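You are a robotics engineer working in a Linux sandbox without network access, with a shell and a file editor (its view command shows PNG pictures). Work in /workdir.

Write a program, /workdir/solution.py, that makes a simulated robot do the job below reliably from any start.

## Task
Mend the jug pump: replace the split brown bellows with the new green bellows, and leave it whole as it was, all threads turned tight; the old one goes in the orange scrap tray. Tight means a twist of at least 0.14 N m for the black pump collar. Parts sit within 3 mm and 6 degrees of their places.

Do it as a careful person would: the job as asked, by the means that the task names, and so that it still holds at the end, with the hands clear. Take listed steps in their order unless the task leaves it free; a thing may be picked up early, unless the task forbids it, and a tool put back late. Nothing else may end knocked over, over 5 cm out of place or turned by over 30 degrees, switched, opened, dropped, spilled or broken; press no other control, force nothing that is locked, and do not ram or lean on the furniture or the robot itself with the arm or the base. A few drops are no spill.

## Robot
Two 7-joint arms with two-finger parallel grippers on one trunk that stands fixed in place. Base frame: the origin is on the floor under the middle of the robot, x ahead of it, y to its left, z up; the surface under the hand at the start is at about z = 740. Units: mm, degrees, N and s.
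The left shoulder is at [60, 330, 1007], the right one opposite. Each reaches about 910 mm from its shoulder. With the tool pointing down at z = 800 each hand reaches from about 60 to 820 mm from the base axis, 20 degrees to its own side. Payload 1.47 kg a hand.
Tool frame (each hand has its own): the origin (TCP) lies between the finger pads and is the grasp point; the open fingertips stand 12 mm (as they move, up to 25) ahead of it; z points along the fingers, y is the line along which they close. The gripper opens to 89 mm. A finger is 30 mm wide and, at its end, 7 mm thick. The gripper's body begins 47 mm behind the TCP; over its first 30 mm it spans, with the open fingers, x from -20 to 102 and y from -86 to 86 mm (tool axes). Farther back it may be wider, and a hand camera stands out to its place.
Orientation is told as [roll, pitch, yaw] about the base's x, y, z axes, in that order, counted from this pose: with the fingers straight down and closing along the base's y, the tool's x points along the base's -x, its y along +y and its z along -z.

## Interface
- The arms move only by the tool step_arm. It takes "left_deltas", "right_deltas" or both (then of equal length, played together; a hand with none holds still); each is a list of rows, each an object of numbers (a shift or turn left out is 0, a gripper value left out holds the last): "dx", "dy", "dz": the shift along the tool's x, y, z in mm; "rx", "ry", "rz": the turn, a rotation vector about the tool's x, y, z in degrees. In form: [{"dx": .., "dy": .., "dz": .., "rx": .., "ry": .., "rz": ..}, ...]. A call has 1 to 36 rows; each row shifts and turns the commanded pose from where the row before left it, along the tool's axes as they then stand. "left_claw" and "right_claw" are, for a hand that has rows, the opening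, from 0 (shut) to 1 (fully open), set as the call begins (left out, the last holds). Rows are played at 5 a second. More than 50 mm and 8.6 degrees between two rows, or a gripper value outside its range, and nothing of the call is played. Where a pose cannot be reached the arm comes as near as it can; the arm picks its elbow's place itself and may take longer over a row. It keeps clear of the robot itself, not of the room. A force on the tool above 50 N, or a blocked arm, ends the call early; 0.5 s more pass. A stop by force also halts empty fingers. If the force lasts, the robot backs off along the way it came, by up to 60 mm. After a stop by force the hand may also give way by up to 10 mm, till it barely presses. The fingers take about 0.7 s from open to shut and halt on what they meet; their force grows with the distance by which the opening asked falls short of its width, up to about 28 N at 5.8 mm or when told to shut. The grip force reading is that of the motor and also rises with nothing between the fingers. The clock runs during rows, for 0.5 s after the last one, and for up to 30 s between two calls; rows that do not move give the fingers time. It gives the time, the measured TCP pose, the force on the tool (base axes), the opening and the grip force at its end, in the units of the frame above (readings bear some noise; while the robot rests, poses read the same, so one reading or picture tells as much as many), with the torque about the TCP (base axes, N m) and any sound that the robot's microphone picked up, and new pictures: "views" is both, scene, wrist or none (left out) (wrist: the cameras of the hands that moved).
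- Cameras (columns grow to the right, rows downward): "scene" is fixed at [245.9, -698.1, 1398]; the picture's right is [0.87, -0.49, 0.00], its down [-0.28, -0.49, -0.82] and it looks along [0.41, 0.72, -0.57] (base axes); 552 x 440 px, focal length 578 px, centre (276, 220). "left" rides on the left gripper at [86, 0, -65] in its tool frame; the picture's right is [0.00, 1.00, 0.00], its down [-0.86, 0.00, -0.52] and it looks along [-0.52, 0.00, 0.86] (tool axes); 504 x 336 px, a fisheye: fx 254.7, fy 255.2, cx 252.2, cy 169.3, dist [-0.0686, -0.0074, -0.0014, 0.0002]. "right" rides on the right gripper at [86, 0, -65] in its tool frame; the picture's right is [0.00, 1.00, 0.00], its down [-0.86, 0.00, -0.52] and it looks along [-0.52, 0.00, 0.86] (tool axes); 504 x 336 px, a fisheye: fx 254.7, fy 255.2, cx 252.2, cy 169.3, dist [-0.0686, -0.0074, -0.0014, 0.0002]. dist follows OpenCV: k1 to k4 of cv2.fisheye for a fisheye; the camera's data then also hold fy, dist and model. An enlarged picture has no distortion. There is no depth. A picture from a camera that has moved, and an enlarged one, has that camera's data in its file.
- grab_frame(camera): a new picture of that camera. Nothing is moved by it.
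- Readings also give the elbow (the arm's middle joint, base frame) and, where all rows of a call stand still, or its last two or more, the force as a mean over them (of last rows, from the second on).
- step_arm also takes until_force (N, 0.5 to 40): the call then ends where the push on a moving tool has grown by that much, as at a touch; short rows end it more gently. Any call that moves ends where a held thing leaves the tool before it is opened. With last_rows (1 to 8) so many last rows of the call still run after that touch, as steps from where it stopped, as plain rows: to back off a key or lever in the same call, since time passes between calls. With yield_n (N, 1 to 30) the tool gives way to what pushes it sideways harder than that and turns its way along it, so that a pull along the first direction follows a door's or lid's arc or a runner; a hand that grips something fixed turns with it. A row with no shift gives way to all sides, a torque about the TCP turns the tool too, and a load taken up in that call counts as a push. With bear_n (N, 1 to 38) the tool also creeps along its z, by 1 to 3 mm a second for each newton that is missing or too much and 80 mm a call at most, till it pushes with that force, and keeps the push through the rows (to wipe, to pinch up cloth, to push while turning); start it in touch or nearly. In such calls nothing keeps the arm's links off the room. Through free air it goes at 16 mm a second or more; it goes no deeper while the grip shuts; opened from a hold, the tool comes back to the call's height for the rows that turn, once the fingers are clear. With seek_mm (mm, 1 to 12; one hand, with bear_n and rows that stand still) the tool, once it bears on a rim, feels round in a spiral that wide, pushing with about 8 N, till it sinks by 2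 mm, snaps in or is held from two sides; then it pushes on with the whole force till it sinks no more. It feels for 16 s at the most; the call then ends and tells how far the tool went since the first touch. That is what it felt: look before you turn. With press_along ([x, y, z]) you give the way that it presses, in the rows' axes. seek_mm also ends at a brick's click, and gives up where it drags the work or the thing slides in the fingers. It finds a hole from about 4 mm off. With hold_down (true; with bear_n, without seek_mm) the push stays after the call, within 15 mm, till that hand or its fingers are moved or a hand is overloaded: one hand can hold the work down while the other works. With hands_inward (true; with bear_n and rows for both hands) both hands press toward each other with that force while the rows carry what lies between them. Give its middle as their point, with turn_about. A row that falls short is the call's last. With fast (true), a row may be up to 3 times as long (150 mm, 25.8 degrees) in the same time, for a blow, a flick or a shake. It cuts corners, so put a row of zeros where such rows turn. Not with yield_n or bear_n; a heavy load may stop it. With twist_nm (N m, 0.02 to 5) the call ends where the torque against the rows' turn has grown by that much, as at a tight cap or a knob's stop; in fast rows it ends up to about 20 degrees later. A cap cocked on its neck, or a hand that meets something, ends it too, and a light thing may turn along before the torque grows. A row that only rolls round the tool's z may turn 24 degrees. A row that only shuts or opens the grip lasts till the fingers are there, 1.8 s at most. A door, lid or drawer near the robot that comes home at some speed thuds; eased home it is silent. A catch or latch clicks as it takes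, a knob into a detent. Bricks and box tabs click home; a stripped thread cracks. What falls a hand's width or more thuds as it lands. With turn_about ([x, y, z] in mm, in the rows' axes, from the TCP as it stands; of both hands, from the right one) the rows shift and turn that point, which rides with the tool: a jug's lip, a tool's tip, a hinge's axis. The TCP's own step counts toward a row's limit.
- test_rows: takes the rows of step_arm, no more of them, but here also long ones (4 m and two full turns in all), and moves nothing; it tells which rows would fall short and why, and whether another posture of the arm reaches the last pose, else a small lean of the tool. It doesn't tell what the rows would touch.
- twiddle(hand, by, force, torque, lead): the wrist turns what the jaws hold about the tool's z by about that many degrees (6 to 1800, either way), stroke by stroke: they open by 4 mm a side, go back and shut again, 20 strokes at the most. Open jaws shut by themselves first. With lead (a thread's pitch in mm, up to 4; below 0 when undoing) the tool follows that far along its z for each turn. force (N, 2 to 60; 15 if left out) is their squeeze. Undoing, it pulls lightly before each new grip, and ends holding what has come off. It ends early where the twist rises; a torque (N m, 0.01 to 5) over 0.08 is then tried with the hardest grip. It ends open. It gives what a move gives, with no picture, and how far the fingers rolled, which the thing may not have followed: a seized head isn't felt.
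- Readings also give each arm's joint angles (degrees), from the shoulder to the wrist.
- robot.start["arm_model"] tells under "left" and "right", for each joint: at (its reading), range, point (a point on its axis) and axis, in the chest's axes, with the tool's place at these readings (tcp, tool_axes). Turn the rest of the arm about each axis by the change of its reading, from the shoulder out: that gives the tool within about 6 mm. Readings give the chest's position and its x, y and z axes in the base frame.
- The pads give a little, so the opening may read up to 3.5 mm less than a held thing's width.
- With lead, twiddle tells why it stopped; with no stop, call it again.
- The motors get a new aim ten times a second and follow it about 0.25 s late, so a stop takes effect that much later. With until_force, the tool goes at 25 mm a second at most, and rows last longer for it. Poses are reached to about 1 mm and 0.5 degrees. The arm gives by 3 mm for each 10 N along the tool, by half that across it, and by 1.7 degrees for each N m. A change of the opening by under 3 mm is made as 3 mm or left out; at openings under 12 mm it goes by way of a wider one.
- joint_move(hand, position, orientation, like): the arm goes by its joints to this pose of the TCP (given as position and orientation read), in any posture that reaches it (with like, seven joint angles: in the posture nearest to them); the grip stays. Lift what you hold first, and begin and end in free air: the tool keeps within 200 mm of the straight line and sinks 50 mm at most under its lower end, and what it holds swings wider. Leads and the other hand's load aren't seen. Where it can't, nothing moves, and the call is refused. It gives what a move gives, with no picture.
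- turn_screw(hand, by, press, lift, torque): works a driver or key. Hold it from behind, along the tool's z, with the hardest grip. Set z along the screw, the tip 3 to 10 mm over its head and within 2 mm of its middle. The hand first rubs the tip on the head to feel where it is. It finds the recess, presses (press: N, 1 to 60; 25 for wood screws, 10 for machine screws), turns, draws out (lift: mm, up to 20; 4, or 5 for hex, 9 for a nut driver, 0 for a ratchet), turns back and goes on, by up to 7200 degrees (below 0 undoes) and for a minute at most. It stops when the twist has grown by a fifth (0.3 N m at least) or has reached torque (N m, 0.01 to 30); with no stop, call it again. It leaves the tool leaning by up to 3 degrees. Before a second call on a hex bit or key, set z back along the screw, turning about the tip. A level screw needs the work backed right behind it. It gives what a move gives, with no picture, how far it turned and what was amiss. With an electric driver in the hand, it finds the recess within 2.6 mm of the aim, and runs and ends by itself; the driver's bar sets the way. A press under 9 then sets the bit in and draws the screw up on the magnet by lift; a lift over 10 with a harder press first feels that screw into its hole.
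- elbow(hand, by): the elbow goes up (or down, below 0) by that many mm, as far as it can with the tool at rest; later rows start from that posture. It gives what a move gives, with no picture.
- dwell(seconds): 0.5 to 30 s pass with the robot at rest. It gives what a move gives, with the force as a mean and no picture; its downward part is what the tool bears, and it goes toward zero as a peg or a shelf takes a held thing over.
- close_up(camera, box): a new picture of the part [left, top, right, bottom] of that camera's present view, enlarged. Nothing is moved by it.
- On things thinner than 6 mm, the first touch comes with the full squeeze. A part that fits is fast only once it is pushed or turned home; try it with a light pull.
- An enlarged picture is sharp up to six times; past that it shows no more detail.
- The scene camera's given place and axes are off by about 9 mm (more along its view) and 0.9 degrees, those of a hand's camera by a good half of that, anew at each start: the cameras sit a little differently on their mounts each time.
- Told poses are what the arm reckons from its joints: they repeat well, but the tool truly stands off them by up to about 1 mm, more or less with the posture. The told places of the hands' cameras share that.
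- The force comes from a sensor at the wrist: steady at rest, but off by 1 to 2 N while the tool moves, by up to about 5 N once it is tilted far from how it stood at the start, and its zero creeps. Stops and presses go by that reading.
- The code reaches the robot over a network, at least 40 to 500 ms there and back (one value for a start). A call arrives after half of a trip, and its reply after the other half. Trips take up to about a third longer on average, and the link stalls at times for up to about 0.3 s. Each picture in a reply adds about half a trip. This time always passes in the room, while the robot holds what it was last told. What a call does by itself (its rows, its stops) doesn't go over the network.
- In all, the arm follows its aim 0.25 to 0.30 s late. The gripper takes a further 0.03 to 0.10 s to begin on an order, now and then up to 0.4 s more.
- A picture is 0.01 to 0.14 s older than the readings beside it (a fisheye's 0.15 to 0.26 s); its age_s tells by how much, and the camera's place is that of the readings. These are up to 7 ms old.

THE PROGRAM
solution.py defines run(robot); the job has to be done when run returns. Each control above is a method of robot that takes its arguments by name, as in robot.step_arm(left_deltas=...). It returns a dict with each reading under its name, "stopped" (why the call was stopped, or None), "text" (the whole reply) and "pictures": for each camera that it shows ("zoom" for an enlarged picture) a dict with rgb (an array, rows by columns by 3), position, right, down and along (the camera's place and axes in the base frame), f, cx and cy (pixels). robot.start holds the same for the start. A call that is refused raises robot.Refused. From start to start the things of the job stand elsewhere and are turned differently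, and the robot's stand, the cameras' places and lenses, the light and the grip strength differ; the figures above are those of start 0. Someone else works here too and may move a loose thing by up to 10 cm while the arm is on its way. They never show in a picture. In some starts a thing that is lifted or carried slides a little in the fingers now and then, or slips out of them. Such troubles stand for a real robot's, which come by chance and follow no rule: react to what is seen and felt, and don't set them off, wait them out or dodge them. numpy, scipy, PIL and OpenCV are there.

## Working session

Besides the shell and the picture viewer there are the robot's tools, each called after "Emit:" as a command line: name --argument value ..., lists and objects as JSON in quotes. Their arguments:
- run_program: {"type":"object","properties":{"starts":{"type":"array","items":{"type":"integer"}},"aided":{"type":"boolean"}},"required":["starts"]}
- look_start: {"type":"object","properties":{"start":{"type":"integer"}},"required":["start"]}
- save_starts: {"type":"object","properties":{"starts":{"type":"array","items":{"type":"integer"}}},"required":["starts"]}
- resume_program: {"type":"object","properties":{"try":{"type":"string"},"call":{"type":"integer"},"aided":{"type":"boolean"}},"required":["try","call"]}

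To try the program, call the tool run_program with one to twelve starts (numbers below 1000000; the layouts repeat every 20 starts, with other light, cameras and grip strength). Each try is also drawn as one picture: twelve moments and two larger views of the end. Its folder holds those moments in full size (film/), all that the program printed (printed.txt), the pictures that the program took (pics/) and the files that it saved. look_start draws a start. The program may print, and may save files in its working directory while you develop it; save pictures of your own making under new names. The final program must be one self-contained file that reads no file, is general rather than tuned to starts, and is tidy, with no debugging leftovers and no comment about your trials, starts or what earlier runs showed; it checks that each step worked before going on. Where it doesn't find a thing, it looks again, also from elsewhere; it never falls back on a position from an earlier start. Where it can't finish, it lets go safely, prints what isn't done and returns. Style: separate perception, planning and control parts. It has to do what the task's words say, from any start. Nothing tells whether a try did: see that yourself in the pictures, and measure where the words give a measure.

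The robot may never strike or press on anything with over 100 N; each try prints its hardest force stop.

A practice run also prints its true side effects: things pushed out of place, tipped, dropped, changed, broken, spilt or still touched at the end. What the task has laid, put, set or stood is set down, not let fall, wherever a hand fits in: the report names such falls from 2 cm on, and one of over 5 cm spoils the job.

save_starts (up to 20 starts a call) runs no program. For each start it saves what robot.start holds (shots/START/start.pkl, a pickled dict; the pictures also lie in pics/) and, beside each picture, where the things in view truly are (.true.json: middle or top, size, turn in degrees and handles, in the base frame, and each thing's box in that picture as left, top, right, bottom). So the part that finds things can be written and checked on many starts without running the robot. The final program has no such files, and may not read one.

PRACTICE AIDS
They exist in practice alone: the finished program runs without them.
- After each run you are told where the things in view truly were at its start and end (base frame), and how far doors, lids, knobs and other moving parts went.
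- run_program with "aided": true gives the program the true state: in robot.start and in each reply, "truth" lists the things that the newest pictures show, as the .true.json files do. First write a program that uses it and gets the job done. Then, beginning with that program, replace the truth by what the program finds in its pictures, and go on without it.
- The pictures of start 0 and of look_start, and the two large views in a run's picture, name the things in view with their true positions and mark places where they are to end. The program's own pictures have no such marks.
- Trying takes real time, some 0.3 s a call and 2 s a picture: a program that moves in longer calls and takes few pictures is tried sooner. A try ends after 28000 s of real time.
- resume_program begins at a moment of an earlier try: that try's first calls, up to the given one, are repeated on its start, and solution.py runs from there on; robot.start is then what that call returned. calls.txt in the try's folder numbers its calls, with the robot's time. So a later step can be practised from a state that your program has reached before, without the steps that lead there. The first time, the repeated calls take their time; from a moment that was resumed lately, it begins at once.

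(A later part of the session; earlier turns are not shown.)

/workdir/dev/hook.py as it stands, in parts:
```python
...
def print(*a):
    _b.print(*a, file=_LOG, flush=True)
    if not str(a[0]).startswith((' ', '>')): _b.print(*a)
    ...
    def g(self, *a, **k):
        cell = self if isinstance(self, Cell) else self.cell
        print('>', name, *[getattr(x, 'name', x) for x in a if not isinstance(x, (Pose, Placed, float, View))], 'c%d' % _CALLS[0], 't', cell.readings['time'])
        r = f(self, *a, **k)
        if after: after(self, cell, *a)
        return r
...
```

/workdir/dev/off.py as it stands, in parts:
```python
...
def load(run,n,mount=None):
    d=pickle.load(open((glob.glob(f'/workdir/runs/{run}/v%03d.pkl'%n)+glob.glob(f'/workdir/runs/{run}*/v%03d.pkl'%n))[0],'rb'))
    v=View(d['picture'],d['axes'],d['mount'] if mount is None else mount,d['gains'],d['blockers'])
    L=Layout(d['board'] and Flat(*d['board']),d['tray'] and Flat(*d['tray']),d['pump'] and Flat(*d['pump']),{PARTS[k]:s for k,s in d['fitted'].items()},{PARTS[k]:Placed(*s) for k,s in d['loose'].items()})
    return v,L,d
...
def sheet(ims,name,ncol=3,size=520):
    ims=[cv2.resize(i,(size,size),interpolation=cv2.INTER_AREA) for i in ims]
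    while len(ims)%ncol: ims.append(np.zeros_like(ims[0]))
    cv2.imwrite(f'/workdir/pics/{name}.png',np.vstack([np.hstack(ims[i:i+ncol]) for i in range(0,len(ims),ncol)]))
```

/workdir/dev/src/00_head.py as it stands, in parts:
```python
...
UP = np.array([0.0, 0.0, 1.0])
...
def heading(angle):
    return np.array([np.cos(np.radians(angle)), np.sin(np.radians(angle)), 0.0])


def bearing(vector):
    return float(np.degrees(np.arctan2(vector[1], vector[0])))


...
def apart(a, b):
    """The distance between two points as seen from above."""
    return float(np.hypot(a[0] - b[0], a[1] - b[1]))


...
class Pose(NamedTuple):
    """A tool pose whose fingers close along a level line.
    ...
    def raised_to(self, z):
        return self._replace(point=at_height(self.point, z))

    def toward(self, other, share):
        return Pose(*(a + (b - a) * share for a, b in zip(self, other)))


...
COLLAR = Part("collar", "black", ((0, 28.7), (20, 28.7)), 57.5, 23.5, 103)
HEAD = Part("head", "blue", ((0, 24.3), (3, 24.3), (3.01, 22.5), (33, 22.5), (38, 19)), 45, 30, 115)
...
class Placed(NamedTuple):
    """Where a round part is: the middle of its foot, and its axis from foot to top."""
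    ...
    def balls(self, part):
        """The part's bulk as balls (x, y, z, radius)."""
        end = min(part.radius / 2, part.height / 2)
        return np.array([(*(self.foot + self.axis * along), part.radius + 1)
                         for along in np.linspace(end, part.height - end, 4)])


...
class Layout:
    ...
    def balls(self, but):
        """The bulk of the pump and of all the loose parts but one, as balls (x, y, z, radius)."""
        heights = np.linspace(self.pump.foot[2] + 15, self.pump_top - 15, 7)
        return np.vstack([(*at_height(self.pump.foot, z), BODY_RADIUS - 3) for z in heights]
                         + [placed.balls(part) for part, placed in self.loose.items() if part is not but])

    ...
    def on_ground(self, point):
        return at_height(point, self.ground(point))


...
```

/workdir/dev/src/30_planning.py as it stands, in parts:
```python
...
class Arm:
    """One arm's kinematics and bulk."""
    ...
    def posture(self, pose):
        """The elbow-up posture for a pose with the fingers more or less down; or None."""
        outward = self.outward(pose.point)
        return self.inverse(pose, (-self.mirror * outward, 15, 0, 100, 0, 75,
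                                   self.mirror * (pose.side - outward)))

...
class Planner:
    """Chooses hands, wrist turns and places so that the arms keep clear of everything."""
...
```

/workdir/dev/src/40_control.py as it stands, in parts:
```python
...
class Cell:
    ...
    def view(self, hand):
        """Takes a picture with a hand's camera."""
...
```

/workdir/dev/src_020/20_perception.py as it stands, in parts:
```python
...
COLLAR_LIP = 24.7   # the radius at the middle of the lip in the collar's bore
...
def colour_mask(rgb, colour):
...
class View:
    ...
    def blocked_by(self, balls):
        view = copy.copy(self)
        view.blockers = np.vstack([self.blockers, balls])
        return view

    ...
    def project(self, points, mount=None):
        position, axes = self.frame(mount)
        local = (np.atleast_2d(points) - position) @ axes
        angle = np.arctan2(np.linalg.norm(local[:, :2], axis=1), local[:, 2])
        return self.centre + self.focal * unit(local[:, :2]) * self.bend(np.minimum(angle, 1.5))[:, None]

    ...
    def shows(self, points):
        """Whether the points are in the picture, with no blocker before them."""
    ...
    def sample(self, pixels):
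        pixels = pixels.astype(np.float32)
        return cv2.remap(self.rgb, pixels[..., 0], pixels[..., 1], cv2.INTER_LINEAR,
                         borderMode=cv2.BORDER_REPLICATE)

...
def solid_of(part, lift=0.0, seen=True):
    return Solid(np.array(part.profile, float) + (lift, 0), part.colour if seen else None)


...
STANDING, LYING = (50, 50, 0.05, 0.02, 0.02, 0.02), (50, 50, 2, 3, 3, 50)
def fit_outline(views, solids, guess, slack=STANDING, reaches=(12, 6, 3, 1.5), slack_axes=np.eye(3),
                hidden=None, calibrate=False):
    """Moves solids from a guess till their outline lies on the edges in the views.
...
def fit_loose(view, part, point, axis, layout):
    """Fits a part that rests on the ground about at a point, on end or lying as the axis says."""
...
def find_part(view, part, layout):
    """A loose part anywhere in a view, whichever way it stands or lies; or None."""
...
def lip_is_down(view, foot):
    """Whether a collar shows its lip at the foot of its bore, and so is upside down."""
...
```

```bash
cd /workdir/dev && cat > t1.py <<'E'
exec(open('off.py').read())
ims=[]
def crop(v,p,half=48,mag=5):
    im=np.ascontiguousarray(np.clip(v.rgb*255*1.5,0,255).astype('u1')[...,::-1])
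    c=v.project(p)[0].astype(int); im=cv2.copyMakeBorder(im,half,half,half,half,cv2.BORDER_CONSTANT)
    return cv2.resize(im[c[1]:c[1]+2*half,c[0]:c[0]+2*half],None,fx=mag,fy=mag,interpolation=cv2.INTER_CUBIC)
for run,n in (('021_start10',30),('021_start10',31),('021_start10',36),('021_start10',39),('021_start10',44),('021_start10',47),('021_start10',28),('021_start3',40),('021_start11',27)):
    v,L,d=load(run,n); t=d['truth']['black pump collar']; c=np.array(t['centre'],float)
    print(run,n,c,t['tilt'],lip_is_down(v,c-UP*10), v.position)
    ims.append(crop(v,c,half=60))
sheet(ims,'lip',3,400)
E
python3 t1.py
```

```text
021_start10 30 [656. -57. 755.] 169 False [639.1  22.5 919.6]
021_start10 31 [656. -57. 755.] 169 False [573.7 -39.4 889.2]
021_start10 36 [402. 175. 758.] 180 False [450.1 245.5 898.3]
021_start10 39 [403. 176. 758.] 180 False [450.4 244.9 894.3]
021_start10 44 [404. 176. 761.] 180 False [451.1 244.3 897.9]
021_start10 47 [ 404. -178.  758.] 180 False [ 440.7 -101.4  894. ]
021_start10 28 [ 596. -178.  758.] 0 False [ 518.1 -144.4  898.7]
021_start3 40 [545. -39. 758.] 0 False [ 595.6 -111.4  899.5]
021_start11 27 [328. 203. 758.] 0 False [407.8 224.8 897.8]
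```

View /workdir/pics/lip.png

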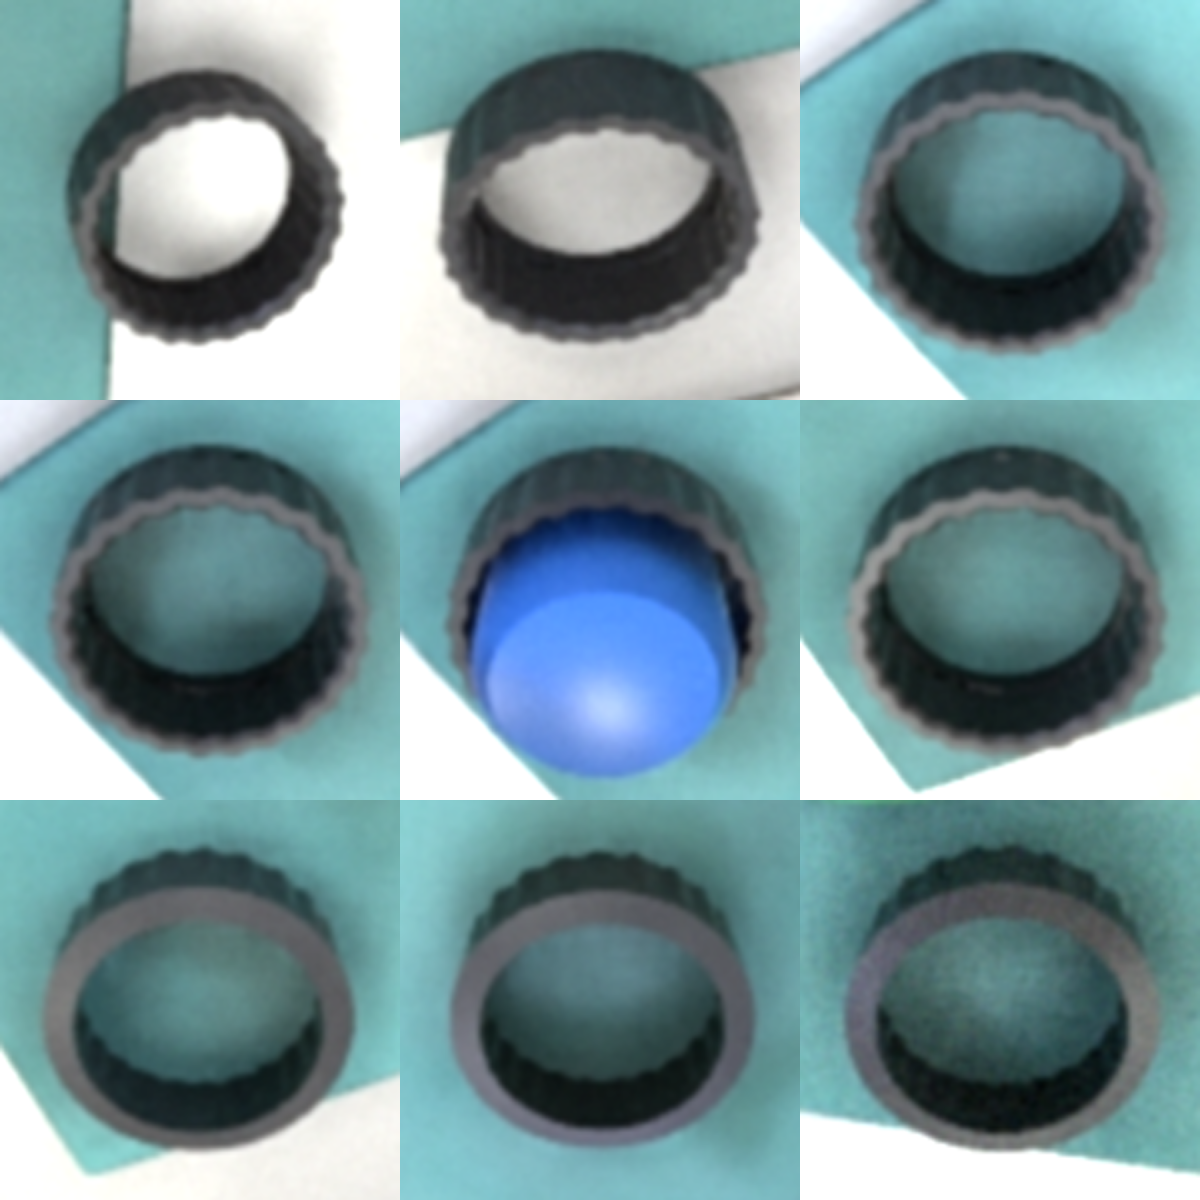

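```bash
cd /workdir/dev && cat > t2.py <<'E'
exec(open('off.py').read())
import os
def bands(view, foot):
    middle = foot + UP * COLLAR.height / 2
    eye = view.position - middle
    def band(side):
        points = np.array([middle + heading(side) * r + heading(side + 90) * y for y in (-6, -3, 0, 3, 6) for r in np.arange(8, 48, 0.25)])
        return colour_mask(view.sample(view.project(points)[None]), "black").mean() * 40 if view.shows(points).all() else np.nan
    near = bearing(eye)
    return band(near + 180) - band(near) - COLLAR.height * 2 * COLLAR_LIP / eye[2], band(near+180), band(near), np.hypot(*eye[:2]), eye[2]
R=[]
for f in sorted(glob.glob('/workdir/runs/0[12]*/v*.pkl')):
    run=f.split('/')[-2]
    if run[:3] not in ('018','019','020','021'): continue
    n=int(f[-7:-4])
    try: v,L,d=load(run,n)
    except Exception as e: continue
    t=d['truth'].get('black pump collar')
    if not t or d['part'] or t['centre'][2]>765 or 20<t['tilt']<160: continue
    c=np.array(t['centre'],float)
    if np.linalg.norm(v.position-c)>260: continue
    fit=fit_loose(v,COLLAR,c,UP,L)
    if fit.support<.45: continue
    b=bands(v,fit.placed.foot)
    if np.isnan(b[0]): continue
    R.append((t['tilt'],fit.support,*b)); 
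    if t['tilt']>5 or b[0]>-1: print(run,n,t['tilt'],'%.2f'%fit.support,np.array(b))
R=np.array(R); up=R[R[:,0]<5]; print(len(up),np.percentile(up[:,2],[0,1,5,50,95,99,100]))
E
python3 t2.py
```

```text
018_start1 19 0 0.98 [  5.1  26.2  13.9  84.9 138.7]
018_start1 38 0 0.97 [  1.1  21.3  13.3  81.6 143.4]
018_start13 15 0 1.00 [  6.8  29.4  15.   80.4 128.6]
018_start13 23 0 0.99 [  0.6  20.2  13.1  75.7 153.5]
018_start13 24 0 0.81 [  3.3  28.9  20.  144.8 176. ]
018_start13 30 0 1.00 [  6.1  28.5  14.9  82.  132.7]
018_start14 15 0 0.80 [  6.9  29.6  14.5  79.2 120.3]
018_start14 18 0 0.94 [  1.3  27.   18.6 104.4 138. ]
018_start14 23 0 0.88 [  1.   33.8  25.8 208.  141.4]
018_start14 24 0 0.85 [  3.3  31.6  22.3 162.5 165.9]
018_start14 27 0 0.91 [ -0.5  27.1  20.  104.  129.8]
018_start14 31 0 0.80 [  1.9  24.4  14.5  79.5 122.6]
018_start15 15 0 0.99 [ -0.7  21.1  14.5  84.  136.3]
018_start15 22 0 0.74 [  2.3  30.6  22.9 172.2 178.4]
018_start15 28 0 0.98 [  2.6  25.2  15.3  86.7 134.9]
018_start16 15 0 1.00 [  4.4  28.2  16.   86.5 127. ]
018_start16 22 0 0.95 [  0.2  21.8  15.9 109.8 173.5]
018_start16 33 0 1.00 [  6.2  29.4  15.5  86.4 129.1]
018_start17 15 0 0.93 [  1.9  23.8  14.2  80.5 129.5]
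018_start17 18 0 0.75 [  0.5  29.3  22.1 153.4 146.8]
018_start17 25 0 0.72 [  0.7  31.4  23.6 152.3 137.6]
018_start17 28 0 0.90 [  5.   25.9  13.6  80.7 133.6]
018_start18 15 0 1.00 [  5.4  29.6  16.8  86.1 131.7]
018_start18 22 0 0.88 [  0.7  19.4  13.2  87.  176.7]
018_start18 28 0 1.00 [  4.   26.   14.6  80.1 133.3]
018_start4 15 0 0.98 [  4.8  29.6  17.2  88.4 130. ]
018_start4 22 0 0.85 [  1.4  32.1  24.  148.9 145.5]
018_start4 23 0 0.73 [  2.3  31.8  23.9 182.6 179.3]
018_start4 26 0 1.00 [  0.6  13.8   7.5  32.4 175.5]
018_start4 32 0 0.98 [  3.6  28.   16.9  87.9 133.2]
018_start5 15 0 0.98 [  5.5  28.8  16.4  93.9 140.3]
018_start5 21 0 0.83 [  0.9  27.7  21.6 160.8 188.6]
018_start5 29 0 0.94 [  6.   28.5  15.6  88.5 145.1]
020_start15 29 0 0.99 [  1.4  24.4  15.7  87.8 134.7]
020_start21 16 0 0.92 [  4.6  27.5  15.2  86.7 127.3]
020_start21 19 0 0.95 [  3.5  30.   19.7 127.3 145.6]
020_start21 26 0 0.90 [  0.1  27.5  21.  138.3 152.6]
020_start21 27 0 0.91 [  3.6  26.1  14.9  85.4 130.8]
020_start21 29 0 1.00 [  6.4  29.6  15.3  85.7 126.7]
020_start21 44 0 0.93 [  5.5  30.8  17.2  83.4 122.6]
020_start22 15 0 0.98 [  3.6  30.2  18.9  85.  128.8]
020_start22 28 0 0.98 [  4.8  28.6  16.4  85.5 133.2]
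020_start25 15 0 1.00 [  5.1  27.2  15.1  89.2 139.7]
020_start25 22 0 0.99 [  7.3  27.7  15.1 114.7 185.8]
020_start25 29 0 1.00 [  3.4  26.5  16.2  88.6 142.5]
020_start26 15 0 1.00 [  5.7  27.3  14.2  81.1 133.4]
020_start26 25 0 0.89 [  0.7  39.3  31.6 201.8 142.6]
020_start26 28 0 0.98 [  1.3  22.2  13.7  80.  136.4]
020_start27 18 0 0.93 [  1.2  34.2  26.6 196.  154.5]
020_start27 24 0 0.95 [  4.5  18.3   8.4  47.7 183.4]
020_start27 27 0 0.93 [  0.2  35.1  28.1 197.1 146. ]
020_start27 30 0 0.97 [  2.1  23.7  14.6  90.9 140.6]
020_start36 15 0 0.99 [  7.1  29.4  15.   86.  135. ]
020_start36 22 0 0.95 [  0.5  22.5  16.6 123.9 183.3]
020_start36 28 0 0.99 [  6.7  28.2  14.5  84.2 139.4]
020_start38 15 0 1.00 [  5.1  28.1  15.2  79.3 126. ]
020_start38 22 0 0.99 [  5.5  25.   14.2  90.4 187.6]
020_start38 28 0 1.00 [  4.8  26.3  14.7  86.7 144.6]
021_start0 15 0 0.81 [  1.4  21.5  13.7  86.2 151.9]
021_start0 21 0 0.61 [ 21.5  31.    4.1 169.7 184.6]
021_start0 28 0 0.81 [ 10.4  24.8   7.4  84.2 140.7]
021_start10 30 169 0.58 [  3.6  24.1  14.7  84.2 169.6]
021_start10 31 169 0.65 [  1.5  25.4  16.9  87.3 139.2]
021_start10 35 180 1.00 [  3.4  26.5  14.7  97.5 117.7]
021_start10 36 180 0.85 [  4.2  22.5  11.2  86.1 140.3]
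021_start10 39 180 0.89 [  4.4  23.2  11.6  84.3 136.3]
021_start10 40 180 0.77 [  4.6  23.2  11.5  86.4 139.1]
021_start10 43 180 0.64 [-18.8   0.   11.6  84.8 136.7]
021_start10 44 180 0.58 [-18.1   0.   11.1  84.7 139.9]
021_start10 47 180 0.86 [  3.6  23.7  12.8  85.9 136. ]
021_start11 19 0 0.97 [ -0.3  31.8  25.6 174.5 153.6]
021_start11 26 0 0.95 [  6.2  27.8  15.3  98.4 156.9]
021_start11 27 0 0.94 [  3.3  24.8  14.5  83.3 139.8]
021_start11 29 0 0.98 [  2.2  24.4  14.8  82.2 135. ]
021_start11 30 0 0.95 [  4.4  24.4  13.7  85.8 158.4]
021_start11 34 0 0.94 [  3.4  22.7  13.   83.  158.8]
021_start12 15 0 1.00 [  5.3  30.2  17.6  90.3 135.4]
021_start13 15 0 0.83 [ 14.6  29.8   7.7  81.8 130.1]
021_start13 21 0 0.95 [  1.9  26.2  17.9 115.3 153.9]
021_start13 22 0 0.76 [  4.   29.6  20.  134.9 175.9]
021_start19 20 0 1.00 [  5.1  29.8  17.5  90.1 136.9]
021_start19 27 0 0.91 [  6.3  28.4  16.8 133.7 186.8]
021_start19 33 0 0.99 [  4.1  24.8  13.7  82.9 142.9]
021_start3 17 0 0.70 [  4.6  28.7  17.9 133.2 161. ]
021_start3 24 0 0.83 [  7.   22.5   9.4  54.3 161. ]
021_start3 28 0 0.99 [  0.4  20.3  13.8  76.3 161.3]
021_start3 40 0 1.00 [  6.4  28.5  15.1  88.8 141.5]
021_start38 20 0 1.00 [  2.9  30.   19.3  80.5 126.5]
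021_start38 23 0 1.00 [  3.9  27.7  16.9  96.6 143.6]
021_start38 27 0 1.00 [  5.7  28.1  17.2 120.2 187.2]
021_start38 33 0 1.00 [  5.5  28.1  15.8  87.3 144.8]
021_start39 20 0 1.00 [  7.8  29.1  14.1  80.1 136.8]
021_start39 27 0 0.97 [  7.2  28.8  16.2 122.6 182.6]
021_start39 33 0 0.98 [  5.4  25.7  13.2  80.7 139.3]
021_start4 15 0 1.00 [  5.2  30.   17.2  89.5 129.8]
021_start4 25 0 0.78 [  1.6  31.7  23.4 143.1 146.7]
021_start4 26 0 0.93 [  5.1  28.7  18.1 128.1 181.5]
021_start4 35 0 1.00 [  4.7  27.9  15.8  89.  134. ]
021_start9 15 0 1.00 [  2.6  24.6  14.7  84.7 133.5]
124 [-22.  -21.5  -4.8   2.2   7.1  13.6  21.5]
```

```bash
cd /workdir/dev && cat > t2.py <<'E'
exec(open('off.py').read())
import os
def bores(view, foot):
    def bore(side, height):
        radii = np.arange(19, 28.5, 0.25)
        points = np.array([foot + heading(side + turn) * radius + UP * height for turn in range(-30, 31, 5) for radius in radii])
        strips = view.sample(view.project(points).reshape(-1, len(radii), 2))
        change = np.linalg.norm(np.diff(strips.mean(axis=0), axis=0), axis=1)
        return radii[change.argmax()] if view.shows(points).all() else np.nan
    near = bearing(view.position - foot)
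    a,b=bore(near, COLLAR.height), bore(near + 180, 0)
    return a-b,a,b,apart(view.position,foot)
if not os.path.exists('lipset.pkl'):
  S=[]
  for f in sorted(glob.glob('/workdir/runs/0[12]*/v*.pkl')):
    run=f.split('/')[-2]
    if run[:3] not in ('018','019','020','021'): continue
    n=int(f[-7:-4])
    try: v,L,d=load(run,n)
    except Exception as e: continue
    t=d['truth'].get('black pump collar')
    if not t or d['part'] or t['centre'][2]>765 or 20<t['tilt']<160: continue
    c=np.array(t['centre'],float)
    if np.linalg.norm(v.position-c)>260: continue
    fit=fit_loose(v,COLLAR,c,UP,L)
    if fit.support>.45: S.append((run,n,t['tilt'],fit.support,fit.placed.foot))
  pickle.dump(S,open('lipset.pkl','wb'))
R=[]
for run,n,tilt,sup,foot in pickle.load(open('lipset.pkl','rb')):
    v,L,d=load(run,n); v=v.blocked_by(L.balls(COLLAR)); b=bores(v,foot)
    if np.isnan(b[0]): continue
    R.append((tilt,sup,*b)); 
    if tilt>5 or b[0]>-1.5: print(run,n,tilt,'%.2f'%sup,np.array(b))
R=np.array(R); up=R[R[:,0]<5]; print(len(up),np.percentile(up[:,2],[0,1,5,50,95,99,100]),np.median(up,0))
E
python3 t2.py
```

```text
018_start13 15 0 1.00 [ 2.5 28.  25.5 80.4]
018_start13 24 0 0.81 [  2.5  28.   25.5 144.8]
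018_start14 24 0 0.85 [  2.   28.   26.  162.5]
018_start15 18 0 0.76 [  2.   28.   26.  197.1]
018_start15 22 0 0.74 [  2.2  28.   25.8 172.2]
018_start15 25 0 0.77 [  2.5  28.   25.5 196.7]
018_start15 31 0 0.68 [ 0.5 23.  22.5 82.7]
018_start15 40 0 0.65 [ 0.  23.  23.  88.9]
018_start16 22 0 0.95 [  2.5  28.   25.5 109.8]
018_start17 22 0 0.56 [  2.   28.   26.  189.2]
018_start18 22 0 0.88 [ 2.8 28.  25.2 87. ]
018_start4 15 0 0.98 [ 2.2 28.  25.8 88.4]
018_start4 23 0 0.73 [  2.8  28.   25.2 182.6]
018_start5 21 0 0.83 [  2.8  28.   25.2 160.8]
018_start5 29 0 0.94 [ 2.2 28.  25.8 88.5]
020_start15 22 0 0.83 [  2.   28.   26.  172.8]
020_start22 21 0 0.97 [  2.5  28.   25.5 174.1]
020_start25 22 0 0.99 [  2.5  28.   25.5 114.7]
020_start26 30 0 0.97 [ 2.5 28.  25.5 82.8]
020_start27 18 0 0.93 [  1.8  28.   26.2 196. ]
020_start27 22 0 0.97 [  2.5  28.   25.5 173.7]
020_start27 23 0 0.97 [  2.   28.   26.  174.1]
020_start27 27 0 0.93 [  1.8  28.   26.2 197.1]
020_start27 30 0 0.97 [ 2.  28.  26.  90.9]
020_start36 22 0 0.95 [  2.5  28.   25.5 123.9]
020_start38 15 0 1.00 [ 2.2 28.  25.8 79.3]
020_start38 22 0 0.99 [ 2.2 28.  25.8 90.4]
021_start0 15 0 0.81 [ 2.  28.  26.  86.2]
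021_start0 25 0 0.78 [  2.   28.   26.  102.2]
021_start0 28 0 0.81 [ 2.2 28.  25.8 84.2]
021_start10 28 0 0.98 [ 2.2 28.  25.8 85.3]
021_start10 30 169 0.58 [ 3.2 25.2 22.  84.2]
021_start10 31 169 0.65 [ 1.  20.5 19.5 87.3]
021_start10 35 180 1.00 [ 4.8 28.  23.2 97.5]
021_start10 36 180 0.85 [ 4.2 28.  23.8 86.1]
021_start10 39 180 0.89 [ 4.8 28.  23.2 84.3]
021_start10 40 180 0.77 [ 4.8 28.  23.2 86.4]
021_start10 43 180 0.64 [ 1.5 25.  23.5 84.8]
021_start10 44 180 0.58 [ 2.  25.  23.  84.7]
021_start10 47 180 0.86 [ 4.8 28.  23.2 85.9]
021_start13 15 0 0.83 [ 1.2 27.  25.8 81.8]
021_start19 27 0 0.91 [  2.2  28.   25.8 133.7]
021_start19 30 0 1.00 [  1.8  28.   26.2 113.7]
021_start3 29 0 0.92 [  2.2  28.   25.8 118.4]
021_start3 32 0 0.83 [  2.   28.   26.  185.8]
021_start38 27 0 1.00 [  2.   28.   26.  120.2]
021_start38 33 0 1.00 [ 2.2 28.  25.8 87.3]
021_start39 27 0 0.97 [  2.5  28.   25.5 122.6]
021_start39 30 0 1.00 [  1.8  28.   26.2 119.5]
021_start4 25 0 0.78 [  1.8  28.   26.2 143.1]
021_start4 26 0 0.93 [  2.2  28.   25.8 128.1]
021_start9 15 0 1.00 [ 2.2 28.  25.8 84.7]
021_start9 18 0 0.83 [  1.8  28.   26.2 167.1]
021_start9 22 0 0.77 [  2.2  28.   25.8 164.9]
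123 [-4.5 -4.1 -3.5 -2.8  2.5  2.8  2.8] [ 0.   1.  -2.8 23.  25.8 88.8]
```

```bash
cd /workdir/dev && cat tplan.py | head -40; cat > t3.py <<'E'
exec(open('off.py').read())
st=pickle.load(open('/workdir/shots/10/start.pkl','rb'))
arms={n:Arm(st,n) for n in ('left','right')}
a=arms['right']; print(a.low,a.high)
s=Pose(np.array([479.3,6,779.]),-1,50); g=Pose(np.array([387.6,179,805.]),176,-40)
for z in (779,830,880,930,1000):
    print(z,a.posture(s.raised_to(z)),a.posture(g.raised_to(z)))
for sh in np.linspace(0,1,9):
    print(sh,a.posture(s.toward(g,sh).raised_to(960)))
v,L,d=load('021_start10',63); P=Planner(arms,L)
print(L.pump,L.tray,L.loose)
E
python3 t3.py; sed -n 526,536p ../runs/021_start10/calls.txt
```

```text
import pickle,json,time,sys
exec(open('src/00_head.py').read()+open('src/30_planning.py').read())
np.set_printoptions(precision=0,suppress=True,linewidth=170)
def lay(s):
    T={}
    for c in ['scene','left','right']:
        for t in json.load(open(f'../shots/{s}/pics/000_{c}.true.json'))['things']:
            if 'centre' in t: T[t['name']]=t
    L=Layout(fitted={p:p.seat for p in (OLD,HEAD,COLLAR)}); b=T['teal drying board']; L.board=Flat(at_height(b['centre'],740),b['yaw']+90)
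    t=T.get('orange scrap tray',dict(centre=[520,-150],yaw=-90)); L.tray=Flat(at_height(t['centre'],748),t['yaw'])
    L.pump=Flat(at_height(T['blue pump head']['centre'],748),T['white pump body']['yaw']+90)
    L.loose[NEW]=Placed(at_height(T['new green bellows']['centre'],748)); return L
def plan(s):
    st=pickle.load(open(f'../shots/{s}/start.pkl','rb')); L=lay(s)
    return Planner({n:Arm(st,n) for n in ('left','right')},L),L
if __name__=='__main__':
  for s in range(20):
    P,L=plan(s); t=time.time(); H=P.holds()
    if not H: print(s,'NONE'); continue
    h=H[0]; A=P.arms[h.holder]; q=h.high
    for z in (260,190,120,64): q=A.inverse(P.hold_pose(h.side,35,z),q) if q is not None else None
    if q is not None: q=A.inverse(P.hold_pose(h.side),q)
    if q is None: print(s,'re-IK fails',h); continue
    oth=A.bulk(q,56); w=P.other(h.holder)
    held=Placed(np.array([0,0,23.5]),-UP); sp=P.free_spot(w,COLLAR,held,oth,L.pump.foot); room=P.release(w,COLLAR,held,sp,oth,())[0]
    print(s,len(H),h.holder,round(h.side),round(L.pump.facing),q,round(P.arm_room(h.holder,q,89,P.resting_balls(w),('pump',))),round(A.slack(q)),L.pump.foot[:2],sp[:2],round(room),
      [round(max(-99,P.grasp(n,NEW,L.loose[NEW],P.resting_balls(P.other(n)),(NEW,))[0])) for n in P.arms],round(time.time()-t,1))
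[-175. -116. -175.   -3. -175.  -95. -175.] [175. 118. 175. 181. 175. 178. 175.]
779 [  64.3   25.9  -17.9  127.1 -102.2   29.9  146. ] [ 79.5  37.4 -15.  105.6 -52.9  37.1 -64.4]
830 [ 56.2  16.9  -9.6 129.8 -96.1  32.7 134.9] [ 76.9  30.9 -11.3 106.3 -52.   42.1 -68.7]
880 [ 49.9   9.4  -2.9 131.3 -88.7  34.3 124.2] [ 74.6  25.4  -8.  105.9 -50.2  47.1 -73.4]
930 [ 44.7   3.    2.6 131.5 -80.1  35.6 113.6] [ 72.9  20.9  -5.3 104.2 -47.9  52.1 -78.3]
1000 [ 41.8  -4.3   6.2 129.7 -67.6  38.2  99. ] [ 71.2  16.4  -2.4  99.5 -44.6  59.5 -85. ]
0.0 [ 42.8  -0.4   4.7 131.1 -74.7  36.5 107.2]
0.125 [ 38.2  -2.1   2.8 134.  -48.3  16.4  62.9]
0.25 [ 43.7  -0.    0.  129.2  -0.6  23.3   1. ]
0.375 [ 43.9   6.6   0.5 115.2   8.3  43.3 -26.2]
0.5 [ 47.1  15.4   0.3  99.7   3.6  61.2 -41.8]
0.625 [ 52.9  23.1  -0.   87.2  -5.4  73.2 -55. ]
0.75 [ 59.6  26.5  -0.2  83.1 -17.   76.5 -67.4]
0.875 [ 66.8  24.3  -1.8  89.6 -30.1  69.7 -77.1]
1.0 [ 72.   18.8  -3.9 102.5 -46.5  55.2 -81.2]
Flat(foot=array([542.5,  57.4, 748. ]), facing=np.float64(0.0)) Flat(foot=array([502.6, -68.4, 748. ]), facing=88.3455581665039) {Part(name='old bellows', colour='brown', profile=((0, 17.5), (1.5, 19), (6.0, 19), (9.55, 14.5), (13.1, 19), (16.65, 14.5), (20.2, 19), (23.75, 14.5), (27.299999999999997, 19), (30.849999999999998, 14.5), (34.4, 19), (37.95, 14.5), (41.5, 19), (45.05, 14.5), (48.599999999999994, 19), (62.5, 19), (64, 17)), width=38, grip=66.5, seat=75): Placed(foot=array([500.5, -66.8, 752. ]), axis=array([-0., -0.,  1.])), Part(name='collar', colour='black', profile=((0, 28.7), (20, 28.7)), width=57.5, grip=23.5, seat=103): Placed(foot=array([ 402.9, -176. ,  748. ]), axis=array([-0., -0.,  1.])), Part(name='head', colour='blue', profile=((0, 24.3), (3, 24.3), (3.01, 22.5), (33, 22.5), (38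, 19)), width=45, grip=30, seat=115): Placed(foot=array([485.4,   5.8, 786. ]), axis=array([ 0.,  0., -1.]))}
526 898.4 s step_arm
527 899.4 s step_arm
528 900.5 s step_arm
529 902.9 s step_arm
530 909.0 s step_arm
531 910.8 s step_arm
532 912.9 s step_arm
533 920.5 s step_arm
534 922.0 s step_arm
535 923.8 s step_arm
536 924.9 s step_arm
```

```bash
cd /workdir/dev && cat > t4.py <<'E'
exec(open('off.py').read())
v,L,d=load('021_start3',14); print(d['hand'],d['pose'])
p=find_part(v,COLLAR,L); print(p)
vb=v.blocked_by(L.balls(COLLAR))
print(fit_loose(vb,COLLAR,p.middle(COLLAR),p.axis,L).support, fit_loose(vb,COLLAR,np.array([545,-39,758.]),UP,L).support)
im=np.ascontiguousarray(np.clip(v.rgb*255*1.3,0,255).astype('u1')[...,::-1])
for q,c in ((p.middle(COLLAR),(0,0,255)),(np.array([545,-39,758.]),(0,255,0))): cv2.circle(im,tuple(int(x) for x in v.project(q)[0]),22,c,1)
cv2.imwrite('../pics/fp.png',cv2.resize(im,None,fx=2,fy=2))
for n in (48,50,52,53,54,56,58,60,61,62):
    v,L,d=load('021_start10',n); v=v.blocked_by(L.balls(HEAD)); c=np.array(d['truth']['blue pump head']['centre'],float)
    def f(ax,slack):
        mid=L.on_ground(c)+UP*(19 if abs(ax[2])>.5 else 24.3)
        return fit_outline([v],[solid_of(HEAD)],Placed(mid-ax*19,ax),slack).support
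    print(n,'up %.2f down %.2f down+tilt %.2f lying %.2f'%(f(UP,STANDING),f(-UP,STANDING),f(-UP,(50,50,.5,3,3,.02)),max(f(heading(w),LYING) for w in range(0,360,45))))
E
python3 t4.py
```

```text
right (array([ 411.8, -111.4, 1059.9]), np.float64(161.7994763967053), 0.10000137079126398)
Placed(foot=array([292.8, -99.6, 767.7]), axis=array([-1. , -0. ,  0.1]))
0.7272727272727273 0.6704545454545454
48 up 0.35 down 0.58 down+tilt 0.99 lying 0.54
50 up 0.38 down 0.67 down+tilt 0.77 lying 0.68
52 up 0.66 down 0.65 down+tilt 0.63 lying 0.73
53 up 0.37 down 0.90 down+tilt 1.00 lying 0.65
54 up 0.53 down 0.77 down+tilt 0.79 lying 0.62
56 up 0.39 down 0.63 down+tilt 0.75 lying 0.72
58 up 0.45 down 0.90 down+tilt 0.88 lying 0.58
60 up 0.40 down 0.64 down+tilt 0.78 lying 0.71
61 up 0.45 down 0.57 down+tilt 0.90 lying 0.50
62 up 0.38 down 0.59 down+tilt 0.84 lying 0.56
```

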